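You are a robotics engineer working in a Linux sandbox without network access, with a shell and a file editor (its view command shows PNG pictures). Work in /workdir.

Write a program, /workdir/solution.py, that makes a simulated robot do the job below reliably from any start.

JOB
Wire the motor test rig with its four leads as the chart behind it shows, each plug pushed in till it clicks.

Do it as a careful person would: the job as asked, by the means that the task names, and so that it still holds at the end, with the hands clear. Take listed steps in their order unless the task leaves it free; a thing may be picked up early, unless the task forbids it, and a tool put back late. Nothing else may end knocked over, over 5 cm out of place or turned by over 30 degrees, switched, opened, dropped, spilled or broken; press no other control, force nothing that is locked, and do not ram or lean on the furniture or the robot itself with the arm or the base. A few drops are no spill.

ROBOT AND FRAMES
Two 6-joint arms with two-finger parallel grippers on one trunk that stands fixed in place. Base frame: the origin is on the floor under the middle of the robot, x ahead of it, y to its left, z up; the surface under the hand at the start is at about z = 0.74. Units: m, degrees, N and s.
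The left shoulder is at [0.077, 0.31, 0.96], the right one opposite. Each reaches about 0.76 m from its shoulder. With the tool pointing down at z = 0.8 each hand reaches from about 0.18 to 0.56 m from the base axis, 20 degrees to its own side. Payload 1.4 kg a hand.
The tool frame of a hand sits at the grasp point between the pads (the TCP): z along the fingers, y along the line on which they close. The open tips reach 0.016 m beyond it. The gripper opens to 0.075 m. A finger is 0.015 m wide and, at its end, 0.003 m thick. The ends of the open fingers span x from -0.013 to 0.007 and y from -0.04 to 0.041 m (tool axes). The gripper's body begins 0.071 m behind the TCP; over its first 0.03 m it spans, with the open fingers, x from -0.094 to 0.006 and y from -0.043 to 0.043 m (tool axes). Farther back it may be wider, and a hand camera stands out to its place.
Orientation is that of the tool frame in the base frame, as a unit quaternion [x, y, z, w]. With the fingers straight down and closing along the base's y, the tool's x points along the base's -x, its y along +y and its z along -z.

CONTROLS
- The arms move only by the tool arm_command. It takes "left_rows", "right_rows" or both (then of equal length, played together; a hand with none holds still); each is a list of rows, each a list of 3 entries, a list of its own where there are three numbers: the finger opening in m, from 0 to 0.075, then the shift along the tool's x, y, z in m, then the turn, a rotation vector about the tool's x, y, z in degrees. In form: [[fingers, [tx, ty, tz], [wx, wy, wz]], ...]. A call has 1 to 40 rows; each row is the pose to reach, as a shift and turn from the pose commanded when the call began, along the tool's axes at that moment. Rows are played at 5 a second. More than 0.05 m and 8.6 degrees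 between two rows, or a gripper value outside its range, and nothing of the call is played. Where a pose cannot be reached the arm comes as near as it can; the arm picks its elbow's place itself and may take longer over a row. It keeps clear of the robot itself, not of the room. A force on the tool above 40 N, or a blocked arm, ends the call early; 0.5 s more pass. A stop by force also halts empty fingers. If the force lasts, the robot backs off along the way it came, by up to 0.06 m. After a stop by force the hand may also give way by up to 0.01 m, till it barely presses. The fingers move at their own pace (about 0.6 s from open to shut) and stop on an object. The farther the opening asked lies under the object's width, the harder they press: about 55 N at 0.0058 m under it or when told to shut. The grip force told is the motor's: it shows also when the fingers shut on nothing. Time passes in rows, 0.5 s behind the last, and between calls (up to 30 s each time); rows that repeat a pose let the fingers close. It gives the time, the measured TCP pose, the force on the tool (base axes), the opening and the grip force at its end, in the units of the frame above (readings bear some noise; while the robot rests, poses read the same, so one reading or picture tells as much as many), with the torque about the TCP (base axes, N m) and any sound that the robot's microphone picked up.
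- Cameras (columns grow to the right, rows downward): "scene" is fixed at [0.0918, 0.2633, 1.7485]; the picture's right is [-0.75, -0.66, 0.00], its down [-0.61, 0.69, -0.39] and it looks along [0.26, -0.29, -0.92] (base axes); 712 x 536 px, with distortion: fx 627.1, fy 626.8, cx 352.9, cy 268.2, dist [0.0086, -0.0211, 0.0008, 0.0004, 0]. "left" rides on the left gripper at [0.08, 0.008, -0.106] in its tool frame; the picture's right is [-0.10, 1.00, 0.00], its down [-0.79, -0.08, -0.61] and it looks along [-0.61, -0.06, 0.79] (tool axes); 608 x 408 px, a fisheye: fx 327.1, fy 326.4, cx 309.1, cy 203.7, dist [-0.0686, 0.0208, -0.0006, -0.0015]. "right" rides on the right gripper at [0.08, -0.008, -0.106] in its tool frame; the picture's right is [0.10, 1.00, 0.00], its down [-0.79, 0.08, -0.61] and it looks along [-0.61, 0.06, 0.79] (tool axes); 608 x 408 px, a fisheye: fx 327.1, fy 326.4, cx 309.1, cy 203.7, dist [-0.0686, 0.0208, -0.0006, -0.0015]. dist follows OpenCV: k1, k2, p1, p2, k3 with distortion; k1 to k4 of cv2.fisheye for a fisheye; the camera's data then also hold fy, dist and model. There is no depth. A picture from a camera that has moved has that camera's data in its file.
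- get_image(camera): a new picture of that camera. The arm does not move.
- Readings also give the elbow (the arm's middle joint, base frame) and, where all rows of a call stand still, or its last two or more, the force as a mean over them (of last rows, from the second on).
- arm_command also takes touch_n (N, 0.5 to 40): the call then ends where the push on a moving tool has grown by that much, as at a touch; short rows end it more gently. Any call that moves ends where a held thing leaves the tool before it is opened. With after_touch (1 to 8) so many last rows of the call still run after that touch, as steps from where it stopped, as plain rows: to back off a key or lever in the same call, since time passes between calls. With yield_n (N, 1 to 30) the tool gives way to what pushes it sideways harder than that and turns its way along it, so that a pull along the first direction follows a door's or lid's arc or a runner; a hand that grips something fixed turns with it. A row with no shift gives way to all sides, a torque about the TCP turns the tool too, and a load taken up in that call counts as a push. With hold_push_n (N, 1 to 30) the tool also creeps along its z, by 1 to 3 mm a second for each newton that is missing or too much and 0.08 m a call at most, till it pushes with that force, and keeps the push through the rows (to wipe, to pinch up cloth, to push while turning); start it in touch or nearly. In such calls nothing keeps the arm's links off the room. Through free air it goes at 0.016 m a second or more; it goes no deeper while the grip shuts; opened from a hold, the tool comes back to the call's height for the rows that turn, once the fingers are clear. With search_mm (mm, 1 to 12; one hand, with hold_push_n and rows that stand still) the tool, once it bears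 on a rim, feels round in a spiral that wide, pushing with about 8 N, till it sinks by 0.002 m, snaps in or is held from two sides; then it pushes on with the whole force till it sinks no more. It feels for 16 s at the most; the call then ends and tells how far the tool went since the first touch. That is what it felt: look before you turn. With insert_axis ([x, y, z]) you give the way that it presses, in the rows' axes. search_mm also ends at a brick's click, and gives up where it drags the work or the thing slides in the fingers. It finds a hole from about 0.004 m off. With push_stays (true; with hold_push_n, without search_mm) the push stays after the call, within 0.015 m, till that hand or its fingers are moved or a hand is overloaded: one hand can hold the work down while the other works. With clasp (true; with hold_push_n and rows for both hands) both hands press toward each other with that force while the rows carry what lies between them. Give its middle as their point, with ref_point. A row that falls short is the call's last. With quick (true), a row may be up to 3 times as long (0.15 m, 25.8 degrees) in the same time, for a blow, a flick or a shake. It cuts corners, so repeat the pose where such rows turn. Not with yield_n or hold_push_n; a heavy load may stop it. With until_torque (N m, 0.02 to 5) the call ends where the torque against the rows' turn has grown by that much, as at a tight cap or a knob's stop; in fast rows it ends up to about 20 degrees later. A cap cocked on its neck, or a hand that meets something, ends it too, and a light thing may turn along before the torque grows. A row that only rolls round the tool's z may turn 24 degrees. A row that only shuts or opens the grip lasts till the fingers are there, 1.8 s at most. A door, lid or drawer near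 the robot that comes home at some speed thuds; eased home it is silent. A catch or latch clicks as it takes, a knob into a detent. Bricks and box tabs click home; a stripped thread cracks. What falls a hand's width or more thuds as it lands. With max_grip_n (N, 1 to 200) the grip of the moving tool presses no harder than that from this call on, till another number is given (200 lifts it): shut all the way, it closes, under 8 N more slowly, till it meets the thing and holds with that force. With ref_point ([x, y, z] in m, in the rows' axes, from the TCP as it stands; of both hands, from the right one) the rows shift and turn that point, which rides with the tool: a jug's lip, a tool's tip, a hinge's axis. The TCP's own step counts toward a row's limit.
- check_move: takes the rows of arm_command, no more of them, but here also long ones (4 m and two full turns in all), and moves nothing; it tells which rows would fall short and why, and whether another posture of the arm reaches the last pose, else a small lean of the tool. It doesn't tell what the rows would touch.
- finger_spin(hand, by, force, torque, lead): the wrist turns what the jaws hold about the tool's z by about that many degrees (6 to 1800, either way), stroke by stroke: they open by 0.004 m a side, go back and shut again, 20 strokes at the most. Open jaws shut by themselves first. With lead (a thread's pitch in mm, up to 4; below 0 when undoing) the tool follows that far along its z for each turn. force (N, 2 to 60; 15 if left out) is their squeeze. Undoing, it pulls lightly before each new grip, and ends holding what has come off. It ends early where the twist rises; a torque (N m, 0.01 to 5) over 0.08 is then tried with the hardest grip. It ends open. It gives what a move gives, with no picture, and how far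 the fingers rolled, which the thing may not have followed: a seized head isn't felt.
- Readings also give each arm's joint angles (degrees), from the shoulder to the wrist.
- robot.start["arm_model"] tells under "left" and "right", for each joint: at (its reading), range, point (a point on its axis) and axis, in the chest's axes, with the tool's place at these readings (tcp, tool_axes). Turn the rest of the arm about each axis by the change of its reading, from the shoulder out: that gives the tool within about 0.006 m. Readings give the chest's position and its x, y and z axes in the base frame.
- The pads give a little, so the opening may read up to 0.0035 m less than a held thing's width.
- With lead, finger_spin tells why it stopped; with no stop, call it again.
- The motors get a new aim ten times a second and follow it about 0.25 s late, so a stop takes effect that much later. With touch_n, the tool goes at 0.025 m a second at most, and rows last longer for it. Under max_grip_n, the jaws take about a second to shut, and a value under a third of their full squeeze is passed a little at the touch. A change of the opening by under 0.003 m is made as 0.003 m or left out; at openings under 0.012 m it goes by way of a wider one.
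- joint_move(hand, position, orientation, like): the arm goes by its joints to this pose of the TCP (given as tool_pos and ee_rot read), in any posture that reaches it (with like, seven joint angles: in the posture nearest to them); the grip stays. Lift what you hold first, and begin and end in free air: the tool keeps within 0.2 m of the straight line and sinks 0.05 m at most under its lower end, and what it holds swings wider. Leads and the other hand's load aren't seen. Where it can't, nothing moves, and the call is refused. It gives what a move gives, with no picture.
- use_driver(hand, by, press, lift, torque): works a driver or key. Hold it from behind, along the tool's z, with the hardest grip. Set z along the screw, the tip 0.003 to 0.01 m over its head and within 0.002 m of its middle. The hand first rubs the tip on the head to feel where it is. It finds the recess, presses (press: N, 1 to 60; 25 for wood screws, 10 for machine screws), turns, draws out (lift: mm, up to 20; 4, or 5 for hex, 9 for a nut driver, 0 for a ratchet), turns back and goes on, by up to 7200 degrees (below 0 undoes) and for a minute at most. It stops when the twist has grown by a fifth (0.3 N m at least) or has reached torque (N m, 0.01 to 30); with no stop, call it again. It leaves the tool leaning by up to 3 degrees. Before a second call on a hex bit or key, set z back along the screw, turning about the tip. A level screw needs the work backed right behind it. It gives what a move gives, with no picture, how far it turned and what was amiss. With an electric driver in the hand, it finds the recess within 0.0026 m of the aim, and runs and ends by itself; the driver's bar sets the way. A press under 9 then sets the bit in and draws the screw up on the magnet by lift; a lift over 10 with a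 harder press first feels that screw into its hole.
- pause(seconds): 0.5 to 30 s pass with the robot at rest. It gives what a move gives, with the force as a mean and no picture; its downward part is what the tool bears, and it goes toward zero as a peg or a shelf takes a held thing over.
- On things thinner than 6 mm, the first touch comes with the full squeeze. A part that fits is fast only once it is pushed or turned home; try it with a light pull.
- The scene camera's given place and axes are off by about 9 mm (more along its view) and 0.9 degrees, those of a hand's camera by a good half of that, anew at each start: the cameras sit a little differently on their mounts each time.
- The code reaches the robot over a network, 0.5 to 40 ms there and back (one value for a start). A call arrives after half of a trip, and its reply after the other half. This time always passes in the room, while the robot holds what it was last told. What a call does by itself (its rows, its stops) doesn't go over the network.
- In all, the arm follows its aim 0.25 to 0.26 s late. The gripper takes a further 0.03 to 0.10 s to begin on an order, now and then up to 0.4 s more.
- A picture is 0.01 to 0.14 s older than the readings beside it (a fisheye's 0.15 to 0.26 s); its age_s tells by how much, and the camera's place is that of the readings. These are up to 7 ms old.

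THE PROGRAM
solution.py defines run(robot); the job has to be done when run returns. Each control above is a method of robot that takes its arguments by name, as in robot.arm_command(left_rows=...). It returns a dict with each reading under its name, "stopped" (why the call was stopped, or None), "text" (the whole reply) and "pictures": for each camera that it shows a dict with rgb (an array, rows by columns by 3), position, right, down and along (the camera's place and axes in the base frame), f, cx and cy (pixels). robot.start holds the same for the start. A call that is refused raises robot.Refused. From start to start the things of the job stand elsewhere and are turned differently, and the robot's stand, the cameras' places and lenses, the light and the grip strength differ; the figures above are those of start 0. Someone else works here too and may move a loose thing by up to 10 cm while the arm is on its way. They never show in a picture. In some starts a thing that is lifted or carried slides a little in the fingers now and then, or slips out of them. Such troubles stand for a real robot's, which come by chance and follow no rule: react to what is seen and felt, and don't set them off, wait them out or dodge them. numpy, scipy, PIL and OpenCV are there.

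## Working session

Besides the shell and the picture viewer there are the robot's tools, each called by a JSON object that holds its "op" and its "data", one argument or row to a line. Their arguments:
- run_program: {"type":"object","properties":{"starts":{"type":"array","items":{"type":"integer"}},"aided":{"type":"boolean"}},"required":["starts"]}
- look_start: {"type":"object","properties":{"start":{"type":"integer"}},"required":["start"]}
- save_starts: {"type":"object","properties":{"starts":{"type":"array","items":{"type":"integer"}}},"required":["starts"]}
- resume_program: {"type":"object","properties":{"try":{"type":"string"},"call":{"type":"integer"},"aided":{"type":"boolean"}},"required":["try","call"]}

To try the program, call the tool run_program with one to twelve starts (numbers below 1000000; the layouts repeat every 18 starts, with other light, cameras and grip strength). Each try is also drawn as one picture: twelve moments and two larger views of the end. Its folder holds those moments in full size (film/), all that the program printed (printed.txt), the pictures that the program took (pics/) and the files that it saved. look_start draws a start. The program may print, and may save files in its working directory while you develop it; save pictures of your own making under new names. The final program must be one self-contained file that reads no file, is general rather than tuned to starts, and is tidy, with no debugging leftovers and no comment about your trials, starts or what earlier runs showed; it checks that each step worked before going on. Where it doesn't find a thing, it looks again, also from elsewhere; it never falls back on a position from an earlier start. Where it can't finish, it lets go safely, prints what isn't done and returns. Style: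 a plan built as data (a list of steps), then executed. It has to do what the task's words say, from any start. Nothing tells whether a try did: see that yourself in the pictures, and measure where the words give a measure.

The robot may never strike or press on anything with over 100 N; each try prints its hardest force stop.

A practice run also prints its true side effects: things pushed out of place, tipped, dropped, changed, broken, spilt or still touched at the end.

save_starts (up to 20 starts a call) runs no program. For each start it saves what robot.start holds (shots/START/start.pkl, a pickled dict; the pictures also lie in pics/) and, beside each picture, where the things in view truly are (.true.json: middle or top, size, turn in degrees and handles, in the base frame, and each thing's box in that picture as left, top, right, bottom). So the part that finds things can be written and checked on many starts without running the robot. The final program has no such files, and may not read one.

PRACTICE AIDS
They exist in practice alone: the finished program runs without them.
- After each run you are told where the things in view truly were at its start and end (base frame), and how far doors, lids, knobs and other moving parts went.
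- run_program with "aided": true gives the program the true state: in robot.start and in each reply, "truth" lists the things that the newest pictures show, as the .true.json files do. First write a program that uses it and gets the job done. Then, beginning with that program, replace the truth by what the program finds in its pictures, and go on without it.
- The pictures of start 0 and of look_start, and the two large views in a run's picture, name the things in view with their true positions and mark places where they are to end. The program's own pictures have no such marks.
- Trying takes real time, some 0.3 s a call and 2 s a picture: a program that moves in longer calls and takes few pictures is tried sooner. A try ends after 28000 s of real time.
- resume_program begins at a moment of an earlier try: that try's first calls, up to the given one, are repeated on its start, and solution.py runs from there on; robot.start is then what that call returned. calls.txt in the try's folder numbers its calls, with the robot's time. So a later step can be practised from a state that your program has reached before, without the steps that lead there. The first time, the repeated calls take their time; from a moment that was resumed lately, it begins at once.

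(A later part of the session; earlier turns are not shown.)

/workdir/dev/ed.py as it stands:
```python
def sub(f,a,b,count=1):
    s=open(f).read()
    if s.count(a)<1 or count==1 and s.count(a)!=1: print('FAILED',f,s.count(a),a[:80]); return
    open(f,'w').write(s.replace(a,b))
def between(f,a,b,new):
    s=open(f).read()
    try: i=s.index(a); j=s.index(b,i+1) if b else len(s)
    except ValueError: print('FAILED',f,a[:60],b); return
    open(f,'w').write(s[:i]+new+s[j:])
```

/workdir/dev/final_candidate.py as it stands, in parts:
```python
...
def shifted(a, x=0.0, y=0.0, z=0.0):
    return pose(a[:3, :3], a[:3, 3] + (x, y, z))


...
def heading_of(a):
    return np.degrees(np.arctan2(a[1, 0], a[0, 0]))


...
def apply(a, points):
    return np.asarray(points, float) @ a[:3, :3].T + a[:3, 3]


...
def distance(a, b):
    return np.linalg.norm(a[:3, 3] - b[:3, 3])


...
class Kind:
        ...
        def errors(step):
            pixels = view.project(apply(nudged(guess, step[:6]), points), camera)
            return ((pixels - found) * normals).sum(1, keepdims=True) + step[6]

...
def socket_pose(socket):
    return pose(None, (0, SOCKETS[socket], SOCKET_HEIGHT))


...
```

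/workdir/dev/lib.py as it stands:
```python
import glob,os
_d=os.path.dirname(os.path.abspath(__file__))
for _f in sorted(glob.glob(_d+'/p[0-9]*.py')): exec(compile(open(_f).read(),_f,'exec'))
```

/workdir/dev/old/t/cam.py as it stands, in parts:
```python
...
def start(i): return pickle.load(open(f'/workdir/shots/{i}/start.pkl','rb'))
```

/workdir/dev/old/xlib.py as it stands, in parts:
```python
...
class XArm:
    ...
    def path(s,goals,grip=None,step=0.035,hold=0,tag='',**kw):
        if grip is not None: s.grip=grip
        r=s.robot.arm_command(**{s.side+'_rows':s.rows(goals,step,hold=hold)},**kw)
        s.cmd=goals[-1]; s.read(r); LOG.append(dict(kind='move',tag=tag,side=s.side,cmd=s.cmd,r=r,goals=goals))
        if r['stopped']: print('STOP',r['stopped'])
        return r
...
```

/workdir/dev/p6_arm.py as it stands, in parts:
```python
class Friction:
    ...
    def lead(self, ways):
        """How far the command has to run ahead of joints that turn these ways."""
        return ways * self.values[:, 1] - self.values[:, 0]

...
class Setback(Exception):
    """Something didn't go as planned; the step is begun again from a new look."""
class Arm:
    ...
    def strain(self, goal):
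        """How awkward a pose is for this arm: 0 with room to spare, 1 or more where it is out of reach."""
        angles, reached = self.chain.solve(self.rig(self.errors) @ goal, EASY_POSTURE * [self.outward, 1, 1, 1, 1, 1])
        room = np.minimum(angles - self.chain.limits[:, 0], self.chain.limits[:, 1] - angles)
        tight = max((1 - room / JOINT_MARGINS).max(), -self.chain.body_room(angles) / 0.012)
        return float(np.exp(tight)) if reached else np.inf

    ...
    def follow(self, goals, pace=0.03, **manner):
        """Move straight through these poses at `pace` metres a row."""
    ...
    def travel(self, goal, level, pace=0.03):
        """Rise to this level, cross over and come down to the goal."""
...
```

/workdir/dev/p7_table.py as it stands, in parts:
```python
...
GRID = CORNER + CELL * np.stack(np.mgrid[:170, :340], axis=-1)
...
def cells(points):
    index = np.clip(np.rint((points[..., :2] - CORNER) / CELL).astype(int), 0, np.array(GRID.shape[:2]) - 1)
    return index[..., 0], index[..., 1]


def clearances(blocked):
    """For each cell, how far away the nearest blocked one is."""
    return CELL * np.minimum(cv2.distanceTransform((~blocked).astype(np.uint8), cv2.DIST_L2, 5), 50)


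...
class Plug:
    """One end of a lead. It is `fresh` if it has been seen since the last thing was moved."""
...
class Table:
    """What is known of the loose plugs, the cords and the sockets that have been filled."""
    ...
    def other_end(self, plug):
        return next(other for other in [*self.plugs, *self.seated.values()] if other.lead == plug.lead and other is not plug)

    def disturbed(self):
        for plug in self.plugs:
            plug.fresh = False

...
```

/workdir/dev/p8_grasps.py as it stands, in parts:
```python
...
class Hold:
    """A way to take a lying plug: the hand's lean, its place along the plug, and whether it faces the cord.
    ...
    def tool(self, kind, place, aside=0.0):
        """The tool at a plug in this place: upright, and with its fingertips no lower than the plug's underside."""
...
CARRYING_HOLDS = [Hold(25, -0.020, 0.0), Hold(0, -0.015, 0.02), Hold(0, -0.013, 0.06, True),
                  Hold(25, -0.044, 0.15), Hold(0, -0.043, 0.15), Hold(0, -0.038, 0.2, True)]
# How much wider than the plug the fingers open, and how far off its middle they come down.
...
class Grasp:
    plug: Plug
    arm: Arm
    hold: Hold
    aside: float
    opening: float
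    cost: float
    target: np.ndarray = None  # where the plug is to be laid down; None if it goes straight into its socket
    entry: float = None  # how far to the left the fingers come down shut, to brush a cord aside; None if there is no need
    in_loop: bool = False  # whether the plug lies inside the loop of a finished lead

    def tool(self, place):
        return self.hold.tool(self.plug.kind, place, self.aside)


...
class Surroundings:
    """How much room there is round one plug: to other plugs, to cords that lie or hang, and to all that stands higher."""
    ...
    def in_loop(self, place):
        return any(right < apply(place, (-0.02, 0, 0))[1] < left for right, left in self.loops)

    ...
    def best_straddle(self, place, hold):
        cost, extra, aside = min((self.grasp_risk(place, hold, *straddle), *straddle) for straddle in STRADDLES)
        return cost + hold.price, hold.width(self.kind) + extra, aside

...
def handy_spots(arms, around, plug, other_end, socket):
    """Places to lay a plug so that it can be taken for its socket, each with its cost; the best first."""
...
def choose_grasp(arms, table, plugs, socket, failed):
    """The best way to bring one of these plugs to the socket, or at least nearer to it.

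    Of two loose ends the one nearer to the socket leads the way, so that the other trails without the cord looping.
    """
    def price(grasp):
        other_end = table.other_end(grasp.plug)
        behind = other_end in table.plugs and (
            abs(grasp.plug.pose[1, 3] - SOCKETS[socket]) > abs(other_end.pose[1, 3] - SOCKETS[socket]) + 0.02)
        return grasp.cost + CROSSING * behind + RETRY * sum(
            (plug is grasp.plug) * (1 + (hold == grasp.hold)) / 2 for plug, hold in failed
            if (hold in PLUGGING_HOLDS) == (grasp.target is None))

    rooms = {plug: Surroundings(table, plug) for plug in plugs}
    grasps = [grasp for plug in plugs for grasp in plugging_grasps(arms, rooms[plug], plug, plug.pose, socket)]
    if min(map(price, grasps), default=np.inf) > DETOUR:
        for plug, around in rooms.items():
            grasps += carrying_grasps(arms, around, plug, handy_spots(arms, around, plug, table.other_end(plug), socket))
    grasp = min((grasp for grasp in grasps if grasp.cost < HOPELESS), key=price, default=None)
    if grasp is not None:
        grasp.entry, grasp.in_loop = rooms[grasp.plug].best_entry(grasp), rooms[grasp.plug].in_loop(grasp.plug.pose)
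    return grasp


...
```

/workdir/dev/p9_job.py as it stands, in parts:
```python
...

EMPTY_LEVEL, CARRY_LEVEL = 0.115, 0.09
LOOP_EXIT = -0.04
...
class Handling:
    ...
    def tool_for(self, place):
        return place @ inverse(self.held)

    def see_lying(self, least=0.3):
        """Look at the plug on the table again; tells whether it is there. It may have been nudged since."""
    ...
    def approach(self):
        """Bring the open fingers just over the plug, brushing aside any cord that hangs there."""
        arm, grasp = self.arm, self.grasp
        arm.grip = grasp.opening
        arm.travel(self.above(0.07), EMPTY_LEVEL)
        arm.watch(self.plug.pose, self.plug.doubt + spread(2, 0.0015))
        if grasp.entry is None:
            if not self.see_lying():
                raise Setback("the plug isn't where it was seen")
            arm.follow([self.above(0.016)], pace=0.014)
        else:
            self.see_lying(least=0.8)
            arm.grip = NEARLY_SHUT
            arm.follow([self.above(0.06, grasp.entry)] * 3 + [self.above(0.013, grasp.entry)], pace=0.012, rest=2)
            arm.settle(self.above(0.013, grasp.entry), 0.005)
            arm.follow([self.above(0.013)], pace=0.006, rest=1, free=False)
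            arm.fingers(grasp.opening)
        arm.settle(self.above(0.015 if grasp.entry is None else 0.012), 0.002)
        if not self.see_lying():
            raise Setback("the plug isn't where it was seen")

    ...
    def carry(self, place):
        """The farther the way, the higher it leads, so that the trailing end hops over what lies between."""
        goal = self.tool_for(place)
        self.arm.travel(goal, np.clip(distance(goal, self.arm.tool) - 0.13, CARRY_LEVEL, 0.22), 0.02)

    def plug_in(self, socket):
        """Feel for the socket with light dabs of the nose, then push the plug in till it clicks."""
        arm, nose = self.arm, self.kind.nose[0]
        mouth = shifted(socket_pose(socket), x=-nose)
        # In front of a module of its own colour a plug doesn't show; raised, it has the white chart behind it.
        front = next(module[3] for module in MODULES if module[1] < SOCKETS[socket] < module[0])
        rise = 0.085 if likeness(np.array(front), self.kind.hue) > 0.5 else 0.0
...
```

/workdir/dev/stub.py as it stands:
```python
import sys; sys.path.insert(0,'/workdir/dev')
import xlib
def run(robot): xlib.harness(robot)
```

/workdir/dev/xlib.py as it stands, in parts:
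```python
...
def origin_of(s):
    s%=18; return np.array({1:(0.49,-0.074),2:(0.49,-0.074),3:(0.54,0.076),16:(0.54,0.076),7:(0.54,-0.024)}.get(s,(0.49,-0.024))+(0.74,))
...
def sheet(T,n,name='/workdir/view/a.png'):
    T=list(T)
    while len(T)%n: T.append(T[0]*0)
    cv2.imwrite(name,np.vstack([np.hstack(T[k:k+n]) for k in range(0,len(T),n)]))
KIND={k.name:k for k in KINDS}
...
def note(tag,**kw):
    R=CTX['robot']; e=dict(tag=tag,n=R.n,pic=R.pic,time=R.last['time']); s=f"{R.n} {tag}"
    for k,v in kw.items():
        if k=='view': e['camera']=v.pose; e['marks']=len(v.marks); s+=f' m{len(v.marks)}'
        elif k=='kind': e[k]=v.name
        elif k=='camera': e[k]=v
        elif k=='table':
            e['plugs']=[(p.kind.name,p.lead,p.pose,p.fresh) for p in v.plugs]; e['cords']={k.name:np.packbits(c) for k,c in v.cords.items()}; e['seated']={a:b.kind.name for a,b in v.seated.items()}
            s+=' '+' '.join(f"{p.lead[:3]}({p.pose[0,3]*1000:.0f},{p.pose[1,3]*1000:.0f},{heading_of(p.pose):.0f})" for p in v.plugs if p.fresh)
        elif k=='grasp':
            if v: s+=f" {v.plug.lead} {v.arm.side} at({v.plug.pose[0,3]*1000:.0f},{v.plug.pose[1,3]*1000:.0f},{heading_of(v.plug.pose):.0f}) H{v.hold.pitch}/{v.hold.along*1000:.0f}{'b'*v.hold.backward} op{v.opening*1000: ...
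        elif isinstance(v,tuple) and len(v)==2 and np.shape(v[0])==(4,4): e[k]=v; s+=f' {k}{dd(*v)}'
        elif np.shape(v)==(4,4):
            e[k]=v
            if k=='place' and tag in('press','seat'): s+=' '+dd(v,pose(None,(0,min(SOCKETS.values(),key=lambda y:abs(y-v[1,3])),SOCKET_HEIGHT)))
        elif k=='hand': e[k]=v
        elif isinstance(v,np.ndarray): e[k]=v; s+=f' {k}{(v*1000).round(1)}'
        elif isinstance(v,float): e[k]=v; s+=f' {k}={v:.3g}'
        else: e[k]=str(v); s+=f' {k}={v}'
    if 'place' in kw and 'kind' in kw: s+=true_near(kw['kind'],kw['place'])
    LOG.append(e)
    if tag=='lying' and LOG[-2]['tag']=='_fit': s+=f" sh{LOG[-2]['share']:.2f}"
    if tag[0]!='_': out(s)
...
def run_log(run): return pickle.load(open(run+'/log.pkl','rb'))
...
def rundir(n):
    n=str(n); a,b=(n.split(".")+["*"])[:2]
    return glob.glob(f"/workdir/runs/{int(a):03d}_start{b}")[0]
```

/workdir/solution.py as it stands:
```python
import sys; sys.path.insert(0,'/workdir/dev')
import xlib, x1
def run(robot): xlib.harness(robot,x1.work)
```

{"op": "run_program", "data": {
  "starts": [1,19,37,73],
  "aided": true
}}

```text
start 1: the program ran to its end; ended at 116 s after 56 calls; force stops 0; side effects: none; picture: runs/030_start1/film.png
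truly, at the start (base frame, m): red lead middle [0.337, -0.01, 0.746]; red lead plug middle [0.44, -0.012, 0.745], turned -106.0 degrees; red lead plug middle [0.438, -0.037, 0.745], turned -91.0 degrees; red lead middle [0.3, -0.347, 0.743]; red lead plug middle [0.388, -0.292, 0.745], turned -67.0 degrees; red lead plug middle [0.411, -0.345, 0.745], turned -67.0 degrees; blue lead middle [0.317, -0.149, 0.743]; blue lead plug middle [0.427, -0.15, 0.746], turned -105.0 degrees; blue lead plug middle [0.412, -0.206, 0.746], turned -105.0 degrees; black lead middle [0.327, 0.06, 0.746]; black lead plug middle [0.408, 0.127, 0.745], turned -65.0 degrees; black lead plug middle [0.423, 0.101, 0.746], turned -53.0 degrees; arm board middle [0.397, -0.475, 0.748], turned -90.0 degrees; orange motor arm middle [0.3, -0.473, 0.771], turned -88.0 degrees; blue motor arm middle [0.365, -0.473, 0.771], turned -89.0 degrees; orange motor arm middle [0.429, -0.473, 0.771], turned -91.0 degrees
truly, at the end (base frame, m): red lead middle [0.356, 0.051, 0.743]; red lead plug middle [0.453, 0.008, 0.745], turned -129.0 degrees; red lead plug middle [0.43, -0.025, 0.745], turned -121.0 degrees; red lead middle [0.3, -0.347, 0.743]; red lead plug middle [0.388, -0.292, 0.745], turned -67.0 degrees; red lead plug middle [0.411, -0.345, 0.745], turned -67.0 degrees; blue lead middle [0.317, -0.151, 0.743]; blue lead plug middle [0.428, -0.153, 0.746], turned -105.0 degrees; blue lead plug middle [0.412, -0.205, 0.746], turned -105.0 degrees; black lead middle [0.348, -0.273, 0.757]; black lead plug middle [0.371, -0.154, 0.749], turned -32.0 degrees; black lead plug middle [0.477, -0.28, 0.782], turned -90.0 degrees
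seen in:1 calls 56 t 116 cpu 12 setbacks 0 dabs 4 snaps 1

start 19: the program ran to its end; ended at 81 s after 45 calls; force stops 0; side effects: none; picture: runs/030_start19/film.png
truly, at the start (base frame, m): red lead middle [0.337, -0.01, 0.746]; red lead plug middle [0.44, -0.012, 0.745], turned -106.0 degrees; red lead plug middle [0.438, -0.037, 0.745], turned -91.0 degrees; red lead middle [0.3, -0.347, 0.743]; red lead plug middle [0.388, -0.292, 0.745], turned -67.0 degrees; red lead plug middle [0.411, -0.345, 0.745], turned -67.0 degrees; blue lead middle [0.317, -0.149, 0.743]; blue lead plug middle [0.427, -0.15, 0.746], turned -105.0 degrees; blue lead plug middle [0.412, -0.206, 0.746], turned -105.0 degrees; black lead middle [0.327, 0.06, 0.746]; black lead plug middle [0.408, 0.127, 0.745], turned -65.0 degrees; black lead plug middle [0.423, 0.101, 0.746], turned -53.0 degrees; orange motor arm middle [0.3, -0.473, 0.771], turned -88.0 degrees; arm board middle [0.397, -0.475, 0.748], turned -90.0 degrees; blue motor arm middle [0.365, -0.473, 0.771], turned -89.0 degrees; orange motor arm middle [0.429, -0.473, 0.771], turned -91.0 degrees
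truly, at the end (base frame, m): red lead middle [0.376, -0.237, 0.751]; red lead plug middle [0.407, -0.138, 0.756], turned -33.0 degrees; red lead plug middle [0.436, -0.15, 0.758], turned -21.0 degrees; red lead middle [0.301, -0.348, 0.743]; red lead plug middle [0.389, -0.293, 0.745], turned -64.0 degrees; red lead plug middle [0.411, -0.345, 0.745], turned -67.0 degrees; blue lead middle [0.317, -0.153, 0.743]; blue lead plug middle [0.427, -0.152, 0.746], turned -105.0 degrees; blue lead plug middle [0.413, -0.21, 0.746], turned -105.0 degrees; black lead middle [0.363, -0.268, 0.763]; black lead plug middle [0.477, -0.28, 0.782], turned -90.0 degrees; black lead plug middle [0.371, -0.159, 0.754], turned -4.0 degrees
seen in:1 calls 45 t 81 cpu 7 setbacks 0 dabs 4 snaps 1

start 37: the program ran to its end; ended at 82 s after 44 calls; force stops 0; side effects: none; picture: runs/030_start37/film.png
truly, at the start (base frame, m): red lead middle [0.337, -0.01, 0.746]; red lead plug middle [0.44, -0.012, 0.745], turned -106.0 degrees; red lead plug middle [0.438, -0.037, 0.745], turned -91.0 degrees; red lead middle [0.3, -0.347, 0.743]; red lead plug middle [0.388, -0.292, 0.745], turned -67.0 degrees; red lead plug middle [0.411, -0.345, 0.745], turned -67.0 degrees; blue lead middle [0.317, -0.149, 0.743]; blue lead plug middle [0.427, -0.15, 0.746], turned -105.0 degrees; blue lead plug middle [0.412, -0.206, 0.746], turned -105.0 degrees; black lead middle [0.327, 0.06, 0.746]; black lead plug middle [0.408, 0.127, 0.745], turned -65.0 degrees; black lead plug middle [0.423, 0.101, 0.746], turned -53.0 degrees; orange motor arm middle [0.3, -0.473, 0.771], turned -88.0 degrees; blue motor arm middle [0.365, -0.473, 0.771], turned -89.0 degrees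; arm board middle [0.397, -0.475, 0.748], turned -90.0 degrees; orange motor arm middle [0.429, -0.473, 0.771], turned -91.0 degrees
truly, at the end (base frame, m): red lead middle [0.341, -0.204, 0.749]; red lead plug middle [0.383, -0.11, 0.746], turned -37.0 degrees; red lead plug middle [0.404, -0.12, 0.747], turned -27.0 degrees; red lead middle [0.3, -0.347, 0.743]; red lead plug middle [0.388, -0.292, 0.745], turned -67.0 degrees; red lead plug middle [0.411, -0.345, 0.745], turned -67.0 degrees; blue lead middle [0.314, -0.169, 0.743]; blue lead plug middle [0.423, -0.182, 0.746], turned -103.0 degrees; blue lead plug middle [0.412, -0.206, 0.746], turned -99.0 degrees; black lead middle [0.352, -0.219, 0.757]; black lead plug middle [0.381, -0.076, 0.746], turned -26.0 degrees; black lead plug middle [0.477, -0.28, 0.782], turned -90.0 degrees
seen in:1 calls 44 t 82 cpu 7 setbacks 0 dabs 4 snaps 1

start 73: the program ran to its end; ended at 73 s after 38 calls; force stops 0; side effects: none; picture: runs/030_start73/film.png
truly, at the start (base frame, m): red lead middle [0.337, -0.01, 0.746]; red lead plug middle [0.44, -0.012, 0.745], turned -106.0 degrees; red lead plug middle [0.438, -0.037, 0.745], turned -91.0 degrees; red lead middle [0.3, -0.347, 0.743]; red lead plug middle [0.388, -0.292, 0.745], turned -67.0 degrees; red lead plug middle [0.411, -0.345, 0.745], turned -67.0 degrees; blue lead middle [0.317, -0.149, 0.743]; blue lead plug middle [0.427, -0.15, 0.746], turned -105.0 degrees; blue lead plug middle [0.412, -0.206, 0.746], turned -105.0 degrees; black lead middle [0.327, 0.06, 0.746]; black lead plug middle [0.408, 0.127, 0.745], turned -65.0 degrees; black lead plug middle [0.423, 0.101, 0.746], turned -53.0 degrees; arm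 board middle [0.397, -0.475, 0.748], turned -90.0 degrees; orange motor arm middle [0.3, -0.473, 0.771], turned -88.0 degrees; blue motor arm middle [0.365, -0.473, 0.771], turned -89.0 degrees; orange motor arm middle [0.429, -0.473, 0.771], turned -91.0 degrees
truly, at the end (base frame, m): red lead middle [0.258, -0.19, 0.745]; red lead plug middle [0.271, -0.089, 0.747], turned -17.0 degrees; red lead plug middle [0.293, -0.089, 0.745], turned -10.0 degrees; red lead middle [0.3, -0.347, 0.743]; red lead plug middle [0.388, -0.292, 0.745], turned -67.0 degrees; red lead plug middle [0.411, -0.345, 0.745], turned -67.0 degrees; blue lead middle [0.355, -0.182, 0.743]; blue lead plug middle [0.461, -0.151, 0.746], turned -94.0 degrees; blue lead plug middle [0.461, -0.212, 0.746], turned -92.0 degrees; black lead middle [0.321, -0.233, 0.758]; black lead plug middle [0.243, -0.085, 0.746], turned 18.0 degrees; black lead plug middle [0.477, -0.28, 0.782], turned -90.0 degrees
seen in:1 calls 38 t 73 cpu 6 setbacks 0 dabs 2 snaps 1
```

```bash
cd /workdir/dev; cat /workdir/runs/030_start1/notes.txt | cut -c1-130 | grep -v dab | tail -14; python - <<'E'
from xlib import *
F=sorted(glob.glob('/workdir/runs/030_start1/film/*.png')); print([os.path.basename(f) for f in F])
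T=[cv2.resize(cv2.imread(f),(600,450)) for f in F[5:11]]
sheet(T,3)
E
```

```text
20 survey m14 mot(-69,207,24) mot(-56,182,38) sup(-37,56,-17) pow(-65,-267,24) sig(-67,-134,-15) sig(-52,-79,-14) pow(-88,-213,23)
20 grasp motor lead right at(-56,182,38) H38/-24 op29 as0 enNone c0.57 socket=STAND IN
23 lying m12 moved[ 0.7  2.7 -0.5] [-0.8  0.5 -0.2] tool[-0.3 -0.4  0.5] [-1.6 -8.  65.2] T[-0.3 -0.4 -0.9] 0 86 sh0.99
26 lying m5 moved[ 0.2  0.9 -0.3] [-0.5 -0.1  0.2] tool[ 0.7 -0.7  0.1] [ 2.7  0.3 15.8] T[-0.9 -0.5 -0.5] 0 86 sh0.98
28 lying m3 moved[0.2 0.1 0.2] [-0.2 -0.2  0. ] tool[ 0.2 -0.3 -0. ] [1.4 1.3 0.6] T[-1.  -0.7 -0.5] 0 86 sh0.92
29 grip opening=0.0197
35 held m13 share=0.985 hidden=0 moved[-0.2 -0.   0.1] [-0.6 -0.1 -0.1] T[ 0.3  0.3 -0.7] -0 89
37 dry at[0.3 0.3 0.3] [-9.9  4.6  0. ]
47 press force=[15, 0, 0] heard= [-0.3 -0.2 -0.3] [-5.7 -0.1  0.3] m11 T[ 0.3  0.4 -1. ] -0 90
   !48 stopped in row 10 (right hand): the arm was blocked; the commanded pose is now the measured one snap
49 press force=[26, 0, 0] heard=snap [-0.3 -0.9 -0.2] [-0.  -0.3  0.3] m11 T[-0.   0.1 -1.2] -0 91
   !50 stopped in row 10 (right hand): the arm was blocked; the commanded pose is now the measured one 
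51 press force=[26, 0, 0] heard= [-0.2 -0.1 -0.2] [ 0.3 -0.1  0.3] m11 T[ 0.3  0.3 -1. ] -0 90
56 survey m10 mot(-110,-70,61) sup(-26,73,-38) sig(-67,-134,-15) sig(-52,-82,-14) pow(-89,-212,25)
['00_0s.png', '01_13s.png', '02_22s.png', '03_39s.png', '04_47s.png', '05_61s.png', '06_67s.png', '07_84s.png', '08_91s.png', '09_104s.png', '10_110s.png', '11_116s.png']
```

View /workdir/view/a.png

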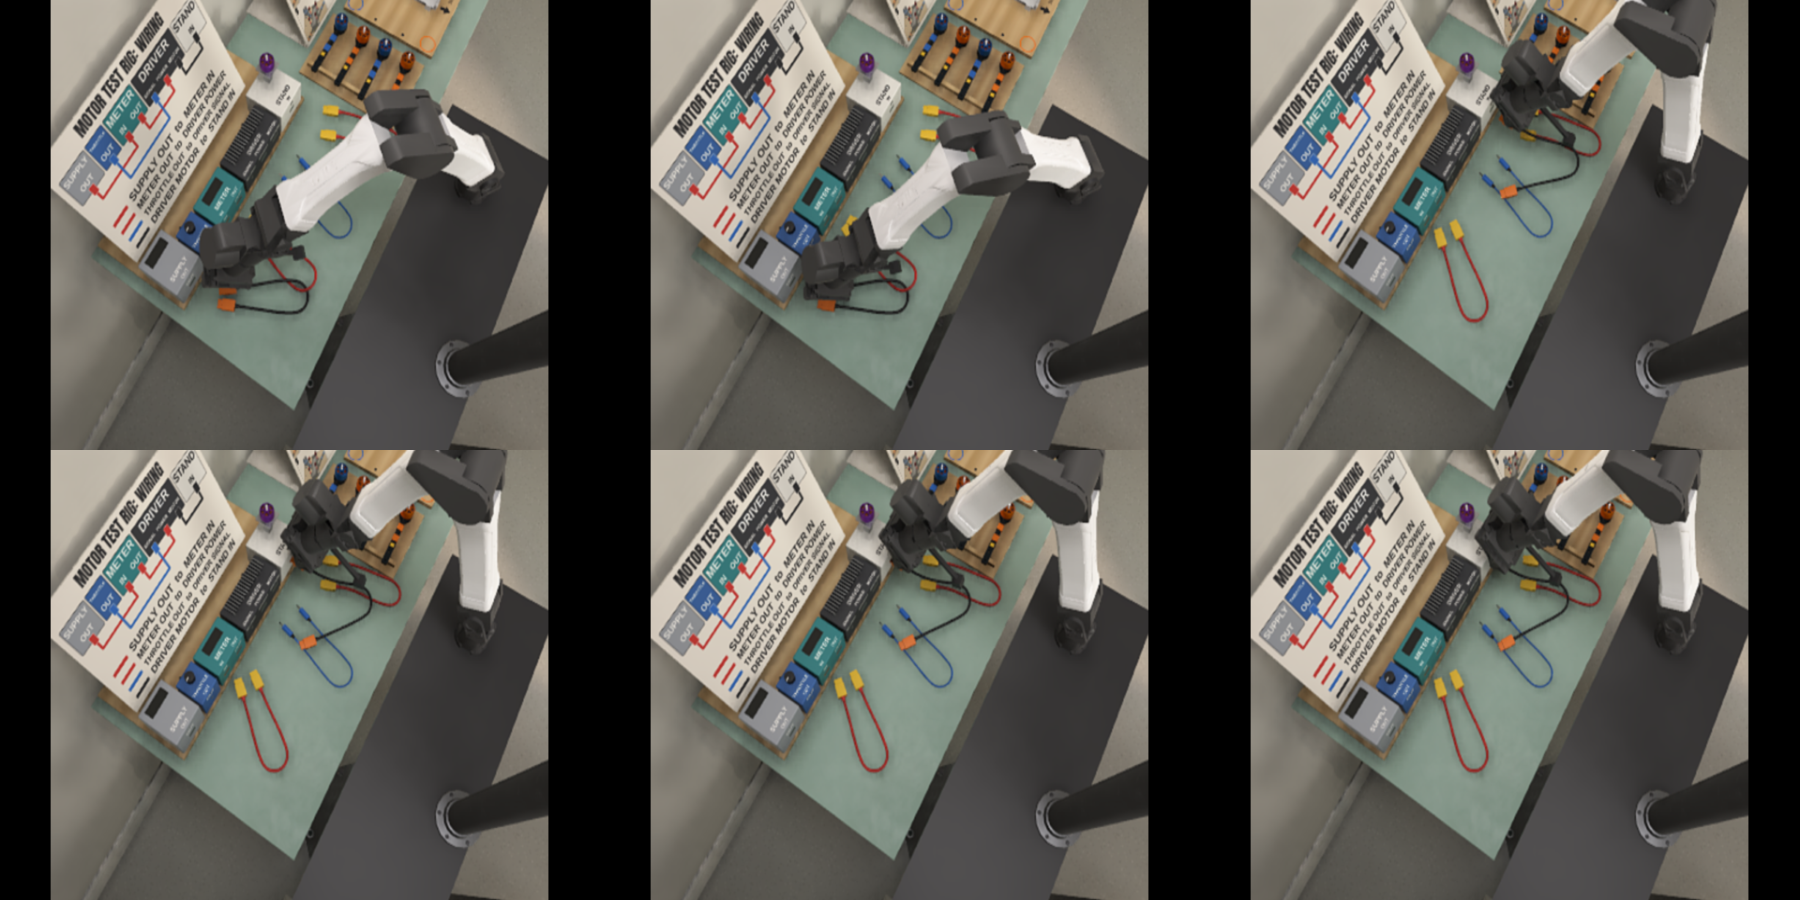

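```bash
cd /workdir/dev; cp stub.py ../solution.py; cat > e.py <<'E'
from ed import *
sub('p7_table.py','''    def disturbed(self):''','''    def entangled(self, plug):
        """Whether this plug's lead lies loose, with its cord over or under that of another loose lead."""
        band = clearances(self.cords[plug.kind]) < 0.0055
        parts = cv2.connectedComponents(band.astype(np.uint8))[1]
        tail = apply(plug.pose, np.outer(np.arange(-0.09, -0.035, 0.005), (1, 0, 0)))
        own = band & np.isin(parts, parts[cells(tail)])
        return self.other_end(plug) in self.plugs and any(
            (own & self.cords[other.kind]).sum() > 8 for other in self.plugs if other.kind is not plug.kind)

    def disturbed(self):''')
E
python e.py; cat > t27.py <<'E'
from xlib import *
R={1:'26.1',5:'26.5',7:'26.7',9:'26.9',14:'26.14',17:'27.35',0:'27.18',2:'27.20',4:'28.40',8:'28.44',10:'27.28',11:'27.29',12:'28.48',13:'28.49',15:'27.33',16:'28.52',3:'28.39',6:'28.42'}
def table_of(e):
    t=Table(LEADS); t.plugs=[Plug(KIND[k],l,p) for k,l,p,f in e['plugs']]
    t.cords={KIND[k]:np.unpackbits(c)[:GRID.shape[0]*GRID.shape[1]].reshape(GRID.shape[:2])>0 for k,c in e['cords'].items()}
    return t
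if __name__=='__main__':
  for s in sorted(R):
    L=run_log(rundir(R[s]))['log']; o=[]; last=None; done=set()
    for e in L:
        if e['tag']=='survey': last=e
        if e['tag']=='grasp' and e['socket'] in('STAND IN','SUPPLY OUT','THROTTLE OUT') and e['socket'] not in done:
            done.add(e['socket']); t=table_of(last); lead=next(l for l,v in CHART.items() if e['socket'] in v)
            P=[p for p in t.plugs if p.lead==lead]; cnt=[]
            for p in P:
                band=clearances(t.cords[p.kind])<0.0055; parts=cv2.connectedComponents(band.astype(np.uint8))[1]
                own=band&np.isin(parts,parts[cells(apply(p.pose,np.outer(np.arange(-0.09,-0.035,0.005),(1,0,0))))])
                cnt.append(int(max((own&t.cords[q.kind]).sum() for q in t.plugs if q.kind is not p.kind)))
            o.append(f"{lead[:3]} {cnt}")
    print(s,o)
E
python t27.py
```

```text
0 ['mot [0, 0]', 'sup [0, 0]', 'sig [24, 0]']
1 ['mot [49, 49]', 'sup [0, 6]', 'sig [0, 0]']
2 ['mot [0, 0]', 'sup [0, 5]', 'sig [0, 0]']
3 ['mot [0, 0]', 'sup [39, 39]', 'sig [4, 0]']
4 ['mot [0, 0]', 'sup [0, 0]', 'sig [4, 9]']
5 ['mot [0, 0]', 'sup [18, 18]', 'sig [10, 0]']
6 ['mot [0, 0]', 'sup [0, 0]', 'sig [0, 0]']
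7 ['mot [0, 0]', 'sup [0, 0]', 'sig [0, 0]']
8 ['mot [0, 0]', 'sup [34, 0]', 'sig [1, 0]']
9 ['mot [0, 0]', 'sup [0, 0]', 'sig [0, 0]']
10 ['mot [0, 0]', 'sup [0, 0]', 'sig [0, 0]']
11 ['mot [0, 13]', 'sup [0, 0]', 'sig [0, 0]']
12 ['mot [0, 0]', 'sup [0, 0]', 'sig [0, 0]']
13 ['mot [0, 0]', 'sup [16, 16]', 'sig [0, 0]']
14 ['mot [0, 0]', 'sup [0, 0]', 'sig [0, 0]']
15 ['mot [0, 0]', 'sup [0, 0]', 'sig [0, 0]']
16 ['mot [0, 0]', 'sup [0, 0]', 'sig [6, 0]']
17 ['mot [0, 0]', 'sup [0, 0]', 'sig [0, 0]']
```

```bash
cd /workdir/dev; cat > e.py <<'E'
from ed import *
f='p8_grasps.py'
sub(f,'''    in_loop: bool = False  # whether the plug lies inside the loop of a finished lead
''','''    in_loop: bool = False  # whether the plug lies inside the loop of a finished lead
    entangled: bool = False  # whether its cord crosses that of another loose lead
''')
sub(f,'''rooms[grasp.plug].in_loop(grasp.plug.pose)
''','''rooms[grasp.plug].in_loop(grasp.plug.pose)
        grasp.entangled = table.entangled(grasp.plug)
''')
sub(f,'''Hold(0, -0.038, 0.2, True)]''','''Hold(0, -0.038, 0.2, True),
                  Hold(25, -0.07, 0.6), Hold(25, -0.1, 0.9)]''')
f='p9_job.py'
sub(f,'''        """The farther the way, the higher it leads, so that the trailing end hops over what lies between."""
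        goal = self.tool_for(place)
        self.arm.travel(goal, np.clip(distance(goal, self.arm.tool) - 0.13, CARRY_LEVEL, 0.22), 0.02)
''','''        """The farther the way, the higher it leads, so that the trailing end hops over what lies between.

        A lead that may be hooked into another is first drawn straight up till it hangs free.
        """
        arm, goal = self.arm, self.tool_for(place)
        level = np.clip(distance(goal, arm.tool) - 0.13, CARRY_LEVEL, 0.22)
        if self.grasp.entangled:
            arm.follow([shifted(arm.tool, z=HANGING_LEVEL - arm.tool[2, 3])], pace=0.02)
        arm.travel(goal, level, 0.02)
''')
sub(f,"EMPTY_LEVEL, CARRY_LEVEL = 0.115, 0.09","EMPTY_LEVEL, CARRY_LEVEL, HANGING_LEVEL = 0.115, 0.09, 0.33")
sub(f,'''        if not self.see_lying():
            raise Setback("the plug isn't where it was seen")

    def straddle''','''        if not self.see_lying() and grasp.hold.on_body:
            raise Setback("the plug isn't where it was seen")

    def straddle''')
sub('xlib.py','''c{v.cost:.2f}"+''','''c{v.cost:.2f}{' LOOP'*v.in_loop}{' TANGLE'*v.entangled}"+''')
E
python e.py; python - <<'E'
from xlib import *
from t27 import table_of
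import t1
E
cat t1.py | head -30
```

```text
from xlib import *
class R: pass
for s in eval(sys.argv[1]):
    r=R(); r.start=pickle.load(open(f'../shots/{s}/start.pkl','rb'))
    job=Job(r); o=origin_of(s)
    for a in job.arms: a.errors[9:12]=o-BENCH
    T=sorted([t for t in start_truth(s) if 'plug' in t['name']],key=lambda t:-t['centre'][1])
    if len(T)!=8: print(s,len(T)); continue
    for p,t in zip(job.table.plugs,T):
        p.pose=pose(turn('z',t['yaw']+90),(np.array(t['centre'])-o)*(1,1,0)+(0,0,0.0054))@pose(None,((0.036-p.kind.nose[0])/2,0,0)); p.fresh=True
    v=choose_grasp(job.arms,job.table,job.table.plugs[:2],'STAND IN',[])
    m=room_making_move(job.table.plugs[6:],-0.1678); f=lambda a:f"({a[0,3]*1000:.0f},{a[1,3]*1000:.0f},{heading_of(a):.0f})"
    g=m and min(carrying_grasps(job.arms,Surroundings(job.table,m[0]),m[0],[(0,m[1])]),key=lambda g:g.cost)
    print(s,v and f"{v.arm.side} at{f(v.plug.pose)} {v.hold.pitch} c{v.cost:.2f}"+('' if v.target is None else f" to{f(v.target)}"),'|',m and f"{f(m[0].pose)}->{f(m[1])} {g.arm.side} {g.hold.pitch} {g.cost:.2f}",'|',[None if (p:=job.lookout(a,x,0)) is None else round(float(p[1,3]),2) for a in job.arms for x in(-0.12,-0.22)])Traceback (most recent call last):
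  File "<stdin>", line 3, in <module>
  File "/workdir/dev/t1.py", line 3, in <module>
    for s in eval(sys.argv[1]):
                  ~~~~~~~~^^^
IndexError: list index out of range
```

```bash
cd /workdir/dev; cat > t28.py <<'E'
# plan a grasp from a logged survey: RUN.START call socket
from xlib import *
from t27 import table_of
class R: pass
spec,n,socket=sys.argv[1],int(sys.argv[2]),sys.argv[3]; s=int(spec.split('.')[1])
r=R(); r.start=pickle.load(open(f'../shots/{s%18}/start.pkl','rb')); job=Job(r)
for a in job.arms: a.errors[9:12]=origin_of(s)-BENCH
e=[e for e in run_log(rundir(spec))['log'] if e['tag']=='survey' and e['n']<=n][-1]; t=table_of(e)
for k in e['seated']:
    lead=next(l for l,v in CHART.items() if k in v); t.seated[k]=Plug(LEADS[lead],lead,socket_pose(k))
lead=next(l for l,v in CHART.items() if socket in v); P=[p for p in t.plugs if p.lead==lead]
f=lambda a:f"({a[0,3]*1000:.0f},{a[1,3]*1000:.0f},{a[2,3]*1000:.0f},{heading_of(a):.0f})"
t0=time.time(); v=choose_grasp(job.arms,t,P,socket,[]); print([f(p.pose) for p in P],time.time()-t0)
print(v and f"{v.arm.side} at{f(v.plug.pose)} {v.hold} c{v.cost:.2f} en{v.entry} loop{v.in_loop}"+('' if v.target is None else f" to{f(v.target)}"))
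for p in P:
    ar=Surroundings(t,p)
    for h in PLUGGING_HOLDS+CARRYING_HOLDS: print(h.pitch,h.along,h.backward,h.skew,np.round(ar.best_straddle(p.pose,h),3),[round(a.strain(h.tool(p.kind,p.pose)),2) for a in job.arms])
    print([(round(c,2),f(q)) for c,q in handy_spots(job.arms,ar,p,t.other_end(p),socket)][:5])
E
python t28.py 27.30 242 "DRIVER POWER"
```

```text
['(-15,-233,5,-57)'] 2.36055326461792
right at(-15,-233,5,-57) Hold(pitch=25, along=-0.07, price=0.6, backward=False, skew=0.0) c2.10 en0.008000000000000063 loopFalse to(-75,-115,5,-43)
38 -0.0238 False 0.0 [180.31    0.035   0.004] [inf, 0.04]
44 -0.0245 False 0.0 [215.36    0.035   0.004] [inf, 0.04]
32 -0.0228 False 0.0 [178.094   0.041   0.   ] [inf, 0.03]
38 -0.0238 False 13 [161.165   0.035   0.004] [inf, 0.06]
38 -0.0238 False -13 [236.907   0.035   0.004] [inf, 0.02]
25 -0.02 False 0.0 [785.533   0.035  -0.004] [inf, 0.03]
0 -0.015 False 0.0 [611.79    0.035  -0.004] [inf, 0.01]
0 -0.013 True 0.0 [895.869   0.029   0.   ] [inf, 0.22]
25 -0.044 False 0.0 [427.408   0.016   0.   ] [inf, 0.03]
0 -0.043 False 0.0 [684.605   0.022  -0.004] [inf, 0.01]
0 -0.038 True 0.0 [59.461  0.028  0.   ] [inf, 0.07]
25 -0.07 False 0.0 [0.996 0.028 0.   ] [inf, 0.03]
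25 -0.1 False 0.0 [1.519 0.028 0.   ] [inf, 0.04]
[(np.float64(0.34), '(-75,-115,5,-43)'), (np.float64(0.41), '(-60,-115,5,-43)'), (np.float64(0.43), '(-120,-175,5,-68)'), (np.float64(0.43), '(-135,-175,5,-68)'), (np.float64(0.55), '(-90,-115,5,-43)')]
```

{"op": "run_program", "data": {
  "starts": [55,91,57,59,67,47],
  "aided": true
}}

```text
start 55: the program ran to its end; ended at 533 s after 291 calls; force stops 0; side effects: none; picture: runs/031_start55/film.png
truly, at the start (base frame, m): red lead middle [0.337, -0.01, 0.746]; red lead plug middle [0.44, -0.012, 0.745], turned -106.0 degrees; red lead plug middle [0.438, -0.037, 0.745], turned -91.0 degrees; red lead middle [0.3, -0.347, 0.743]; red lead plug middle [0.388, -0.292, 0.745], turned -67.0 degrees; red lead plug middle [0.411, -0.345, 0.745], turned -67.0 degrees; blue lead middle [0.317, -0.149, 0.743]; blue lead plug middle [0.427, -0.15, 0.746], turned -105.0 degrees; blue lead plug middle [0.412, -0.206, 0.746], turned -105.0 degrees; black lead middle [0.327, 0.06, 0.746]; black lead plug middle [0.408, 0.127, 0.745], turned -65.0 degrees; black lead plug middle [0.423, 0.101, 0.746], turned -53.0 degrees; orange motor arm middle [0.3, -0.473, 0.771], turned -88.0 degrees; arm board middle [0.397, -0.475, 0.748], turned -90.0 degrees; blue motor arm middle [0.365, -0.473, 0.771], turned -89.0 degrees; orange motor arm middle [0.429, -0.473, 0.771], turned -91.0 degrees
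truly, at the end (base frame, m): red lead middle [0.377, 0.068, 0.769]; red lead plug middle [0.477, 0.135, 0.782], turned -90.0 degrees; red lead plug middle [0.477, 0.001, 0.782], turned -91.0 degrees; red lead middle [0.376, -0.093, 0.772]; red lead plug middle [0.477, -0.049, 0.782], turned -90.0 degrees; red lead plug middle [0.477, -0.154, 0.782], turned -90.0 degrees; blue lead middle [0.379, -0.02, 0.77]; blue lead plug middle [0.479, 0.06, 0.782], turned -90.0 degrees; blue lead plug middle [0.479, -0.104, 0.782], turned -90.0 degrees; black lead middle [0.374, -0.242, 0.77]; black lead plug middle [0.477, -0.204, 0.782], turned -90.0 degrees; black lead plug middle [0.477, -0.28, 0.782], turned -90.0 degrees; orange motor arm middle [0.3, -0.473, 0.771], turned -88.0 degrees; blue motor arm middle [0.365, -0.473, 0.771], turned -89.0 degrees; arm board middle [0.397, -0.475, 0.748], turned -90.0 degrees; orange motor arm middle [0.429, -0.473, 0.771], turned -91.0 degrees
seen in:8 calls 291 t 533 cpu 36 setbacks 0 dabs 20 snaps 8

start 91: the program ran to its end; ended at 624 s after 345 calls; force stops 0; side effects: none; picture: runs/031_start91/film.png
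truly, at the start (base frame, m): red lead middle [0.337, -0.01, 0.746]; red lead plug middle [0.44, -0.012, 0.745], turned -106.0 degrees; red lead plug middle [0.438, -0.037, 0.745], turned -91.0 degrees; red lead middle [0.3, -0.347, 0.743]; red lead plug middle [0.388, -0.292, 0.745], turned -67.0 degrees; red lead plug middle [0.411, -0.345, 0.745], turned -67.0 degrees; blue lead middle [0.317, -0.149, 0.743]; blue lead plug middle [0.427, -0.15, 0.746], turned -105.0 degrees; blue lead plug middle [0.412, -0.206, 0.746], turned -105.0 degrees; black lead middle [0.327, 0.06, 0.746]; black lead plug middle [0.408, 0.127, 0.745], turned -65.0 degrees; black lead plug middle [0.423, 0.101, 0.746], turned -53.0 degrees; arm board middle [0.397, -0.475, 0.748], turned -90.0 degrees; orange motor arm middle [0.3, -0.473, 0.771], turned -88.0 degrees; blue motor arm middle [0.365, -0.473, 0.771], turned -89.0 degrees; orange motor arm middle [0.429, -0.473, 0.771], turned -91.0 degrees
truly, at the end (base frame, m): red lead middle [0.377, 0.068, 0.769]; red lead plug middle [0.477, 0.135, 0.782], turned -90.0 degrees; red lead plug middle [0.477, 0.001, 0.782], turned -90.0 degrees; red lead middle [0.376, -0.092, 0.771]; red lead plug middle [0.477, -0.049, 0.782], turned -90.0 degrees; red lead plug middle [0.477, -0.154, 0.782], turned -90.0 degrees; blue lead middle [0.38, -0.02, 0.768]; blue lead plug middle [0.479, 0.06, 0.782], turned -90.0 degrees; blue lead plug middle [0.479, -0.104, 0.782], turned -90.0 degrees; black lead middle [0.376, -0.238, 0.764]; black lead plug middle [0.477, -0.204, 0.782], turned -90.0 degrees; black lead plug middle [0.477, -0.28, 0.782], turned -90.0 degrees; orange motor arm middle [0.3, -0.473, 0.771], turned -88.0 degrees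; blue motor arm middle [0.365, -0.473, 0.771], turned -89.0 degrees; arm board middle [0.397, -0.475, 0.748], turned -90.0 degrees; orange motor arm middle [0.429, -0.473, 0.771], turned -91.0 degrees
seen in:8 calls 345 t 624 cpu 41 setbacks 1 dabs 29 snaps 8

start 57: the program ran to its end; ended at 1412 s after 766 calls; force stops 1, the hardest at 40 N; side effects: none; picture: runs/031_start57/film.png
truly, at the start (base frame, m): red lead middle [0.359, 0.077, 0.746]; red lead plug middle [0.432, 0.157, 0.745], turned -59.0 degrees; red lead plug middle [0.463, 0.108, 0.746], turned -58.0 degrees; red lead middle [0.363, -0.074, 0.743]; red lead plug middle [0.471, -0.078, 0.745], turned -107.0 degrees; red lead plug middle [0.454, -0.133, 0.745], turned -107.0 degrees; blue lead middle [0.361, 0.041, 0.743]; blue lead plug middle [0.473, 0.052, 0.746], turned -97.0 degrees; blue lead plug middle [0.46, -0.003, 0.746], turned -98.0 degrees; black lead middle [0.374, 0.216, 0.743]; black lead plug middle [0.467, 0.271, 0.745], turned -75.0 degrees; black lead plug middle [0.482, 0.215, 0.745], turned -75.0 degrees; orange motor arm middle [0.35, -0.323, 0.771], turned -88.0 degrees; blue motor arm middle [0.415, -0.323, 0.771], turned -89.0 degrees; arm board middle [0.447, -0.325, 0.748], turned -90.0 degrees; orange motor arm middle [0.479, -0.323, 0.771], turned -91.0 degrees
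truly, at the end (base frame, m): red lead middle [0.427, 0.219, 0.769]; red lead plug middle [0.527, 0.285, 0.782], turned -90.0 degrees; red lead plug middle [0.527, 0.151, 0.782], turned -90.0 degrees; red lead middle [0.425, 0.049, 0.77]; red lead plug middle [0.527, 0.101, 0.782], turned -90.0 degrees; red lead plug middle [0.527, -0.004, 0.782], turned -90.0 degrees; blue lead middle [0.429, 0.127, 0.769]; blue lead plug middle [0.529, 0.21, 0.782], turned -90.0 degrees; blue lead plug middle [0.529, 0.046, 0.782], turned -90.0 degrees; black lead middle [0.43, -0.145, 0.78]; black lead plug middle [0.527, -0.13, 0.782], turned -90.0 degrees; black lead plug middle [0.515, -0.091, 0.767], turned -43.0 degrees; orange motor arm middle [0.35, -0.323, 0.771], turned -88.0 degrees; blue motor arm middle [0.415, -0.323, 0.771], turned -89.0 degrees; orange motor arm middle [0.479, -0.323, 0.771], turned -91.0 degrees; arm board middle [0.447, -0.325, 0.748], turned -90.0 degrees
Not done: the motor lead isn't in DRIVER MOTOR.
seen in:7 calls 766 t 1412 cpu 147 setbacks 8 dabs 55 snaps 8

start 59: the program ran to its end; ended at 663 s after 372 calls; force stops 0; side effects: none; picture: runs/031_start59/film.png
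truly, at the start (base frame, m): red lead middle [0.292, -0.01, 0.745]; red lead plug middle [0.374, 0.062, 0.745], turned -64.0 degrees; red lead plug middle [0.398, 0.009, 0.746], turned -63.0 degrees; red lead middle [0.321, -0.177, 0.743]; red lead plug middle [0.426, -0.153, 0.745], turned -93.0 degrees; red lead plug middle [0.423, -0.211, 0.745], turned -93.0 degrees; blue lead middle [0.294, -0.075, 0.743]; blue lead plug middle [0.402, -0.051, 0.746], turned -93.0 degrees; blue lead plug middle [0.399, -0.109, 0.746], turned -93.0 degrees; black lead middle [0.311, 0.2, 0.743]; black lead plug middle [0.418, 0.212, 0.745], turned -99.0 degrees; black lead plug middle [0.409, 0.155, 0.745], turned -99.0 degrees; orange motor arm middle [0.3, -0.423, 0.771], turned -88.0 degrees; arm board middle [0.397, -0.425, 0.748], turned -90.0 degrees; blue motor arm middle [0.365, -0.423, 0.771], turned -89.0 degrees; orange motor arm middle [0.429, -0.423, 0.771], turned -91.0 degrees
truly, at the end (base frame, m): red lead middle [0.377, 0.118, 0.769]; red lead plug middle [0.477, 0.185, 0.782], turned -90.0 degrees; red lead plug middle [0.477, 0.051, 0.782], turned -90.0 degrees; red lead middle [0.375, -0.052, 0.772]; red lead plug middle [0.477, 0.001, 0.782], turned -90.0 degrees; red lead plug middle [0.477, -0.104, 0.783], turned -90.0 degrees; blue lead middle [0.379, 0.03, 0.769]; blue lead plug middle [0.479, 0.11, 0.782], turned -90.0 degrees; blue lead plug middle [0.479, -0.054, 0.782], turned -91.0 degrees; black lead middle [0.374, -0.192, 0.765]; black lead plug middle [0.477, -0.154, 0.781], turned -90.0 degrees; black lead plug middle [0.477, -0.23, 0.781], turned -90.0 degrees; orange motor arm middle [0.3, -0.423, 0.771], turned -88.0 degrees;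 blue motor arm middle [0.365, -0.423, 0.771], turned -89.0 degrees; orange motor arm middle [0.429, -0.423, 0.771], turned -91.0 degrees; arm board middle [0.397, -0.425, 0.748], turned -90.0 degrees
seen in:8 calls 372 t 664 cpu 44 setbacks 3 dabs 16 snaps 8

start 67: the program ran to its end; ended at 591 s after 342 calls; force stops 0; side effects: none; picture: runs/031_start67/film.png
truly, at the start (base frame, m): red lead middle [0.324, 0.015, 0.745]; red lead plug middle [0.427, 0.044, 0.745], turned -90.0 degrees; red lead plug middle [0.429, -0.013, 0.746], turned -90.0 degrees; red lead middle [0.256, -0.24, 0.743]; red lead plug middle [0.353, -0.192, 0.745], turned -80.0 degrees; red lead plug middle [0.364, -0.249, 0.745], turned -80.0 degrees; blue lead middle [0.303, -0.042, 0.743]; blue lead plug middle [0.411, -0.068, 0.746], turned -118.0 degrees; blue lead plug middle [0.383, -0.119, 0.746], turned -119.0 degrees; black lead middle [0.285, 0.135, 0.743]; black lead plug middle [0.392, 0.146, 0.745], turned -100.0 degrees; black lead plug middle [0.383, 0.089, 0.745], turned -100.0 degrees; arm board middle [0.397, -0.425, 0.748], turned -90.0 degrees; orange motor arm middle [0.3, -0.423, 0.771], turned -88.0 degrees; blue motor arm middle [0.365, -0.423, 0.771], turned -89.0 degrees; orange motor arm middle [0.429, -0.423, 0.771], turned -91.0 degrees
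truly, at the end (base frame, m): red lead middle [0.377, 0.118, 0.768]; red lead plug middle [0.477, 0.185, 0.782], turned -90.0 degrees; red lead plug middle [0.477, 0.051, 0.782], turned -90.0 degrees; red lead middle [0.375, -0.052, 0.772]; red lead plug middle [0.477, 0.001, 0.782], turned -90.0 degrees; red lead plug middle [0.477, -0.104, 0.782], turned -90.0 degrees; blue lead middle [0.379, 0.03, 0.769]; blue lead plug middle [0.479, 0.11, 0.782], turned -90.0 degrees; blue lead plug middle [0.479, -0.054, 0.782], turned -91.0 degrees; black lead middle [0.374, -0.192, 0.77]; black lead plug middle [0.477, -0.154, 0.782], turned -90.0 degrees; black lead plug middle [0.477, -0.23, 0.782], turned -89.0 degrees; orange motor arm middle [0.3, -0.423, 0.771], turned -88.0 degrees; blue motor arm middle [0.365, -0.423, 0.771], turned -89.0 degrees; orange motor arm middle [0.429, -0.423, 0.771], turned -91.0 degrees; arm board middle [0.397, -0.425, 0.748], turned -90.0 degrees
seen in:8 calls 342 t 591 cpu 40 setbacks 1 dabs 24 snaps 8

start 47: the program ran to its end; ended at 550 s after 303 calls; force stops 1, the hardest at 40 N; side effects: none; picture: runs/031_start47/film.png
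truly, at the start (base frame, m): red lead middle [0.308, 0.076, 0.743]; red lead plug middle [0.418, 0.061, 0.745], turned -119.0 degrees; red lead plug middle [0.39, 0.01, 0.745], turned -119.0 degrees; red lead middle [0.299, -0.231, 0.743]; red lead plug middle [0.407, -0.237, 0.745], turned -109.0 degrees; red lead plug middle [0.389, -0.292, 0.745], turned -109.0 degrees; blue lead middle [0.292, -0.078, 0.743]; blue lead plug middle [0.395, -0.037, 0.746], turned -83.0 degrees; blue lead plug middle [0.402, -0.094, 0.746], turned -83.0 degrees; black lead middle [0.24, 0.156, 0.743]; black lead plug middle [0.347, 0.175, 0.745], turned -96.0 degrees; black lead plug middle [0.341, 0.117, 0.745], turned -96.0 degrees; arm board middle [0.397, -0.425, 0.748], turned -90.0 degrees; orange motor arm middle [0.3, -0.423, 0.771], turned -88.0 degrees; blue motor arm middle [0.365, -0.423, 0.771], turned -89.0 degrees; orange motor arm middle [0.429, -0.423, 0.771], turned -91.0 degrees
truly, at the end (base frame, m): red lead middle [0.377, 0.112, 0.769]; red lead plug middle [0.477, 0.185, 0.782], turned -89.0 degrees; red lead plug middle [0.477, 0.051, 0.782], turned -90.0 degrees; red lead middle [0.375, -0.052, 0.771]; red lead plug middle [0.477, 0.001, 0.782], turned -90.0 degrees; red lead plug middle [0.477, -0.104, 0.782], turned -90.0 degrees; blue lead middle [0.379, 0.029, 0.769]; blue lead plug middle [0.479, 0.11, 0.782], turned -90.0 degrees; blue lead plug middle [0.479, -0.054, 0.782], turned -90.0 degrees; black lead middle [0.374, -0.192, 0.769]; black lead plug middle [0.477, -0.154, 0.782], turned -90.0 degrees; black lead plug middle [0.477, -0.23, 0.782], turned -90.0 degrees; orange motor arm middle [0.3, -0.423, 0.771], turned -88.0 degrees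; blue motor arm middle [0.365, -0.423, 0.771], turned -89.0 degrees; orange motor arm middle [0.429, -0.423, 0.771], turned -91.0 degrees; arm board middle [0.397, -0.425, 0.748], turned -90.0 degrees
seen in:8 calls 303 t 550 cpu 44 setbacks 1 dabs 17 snaps 8
```

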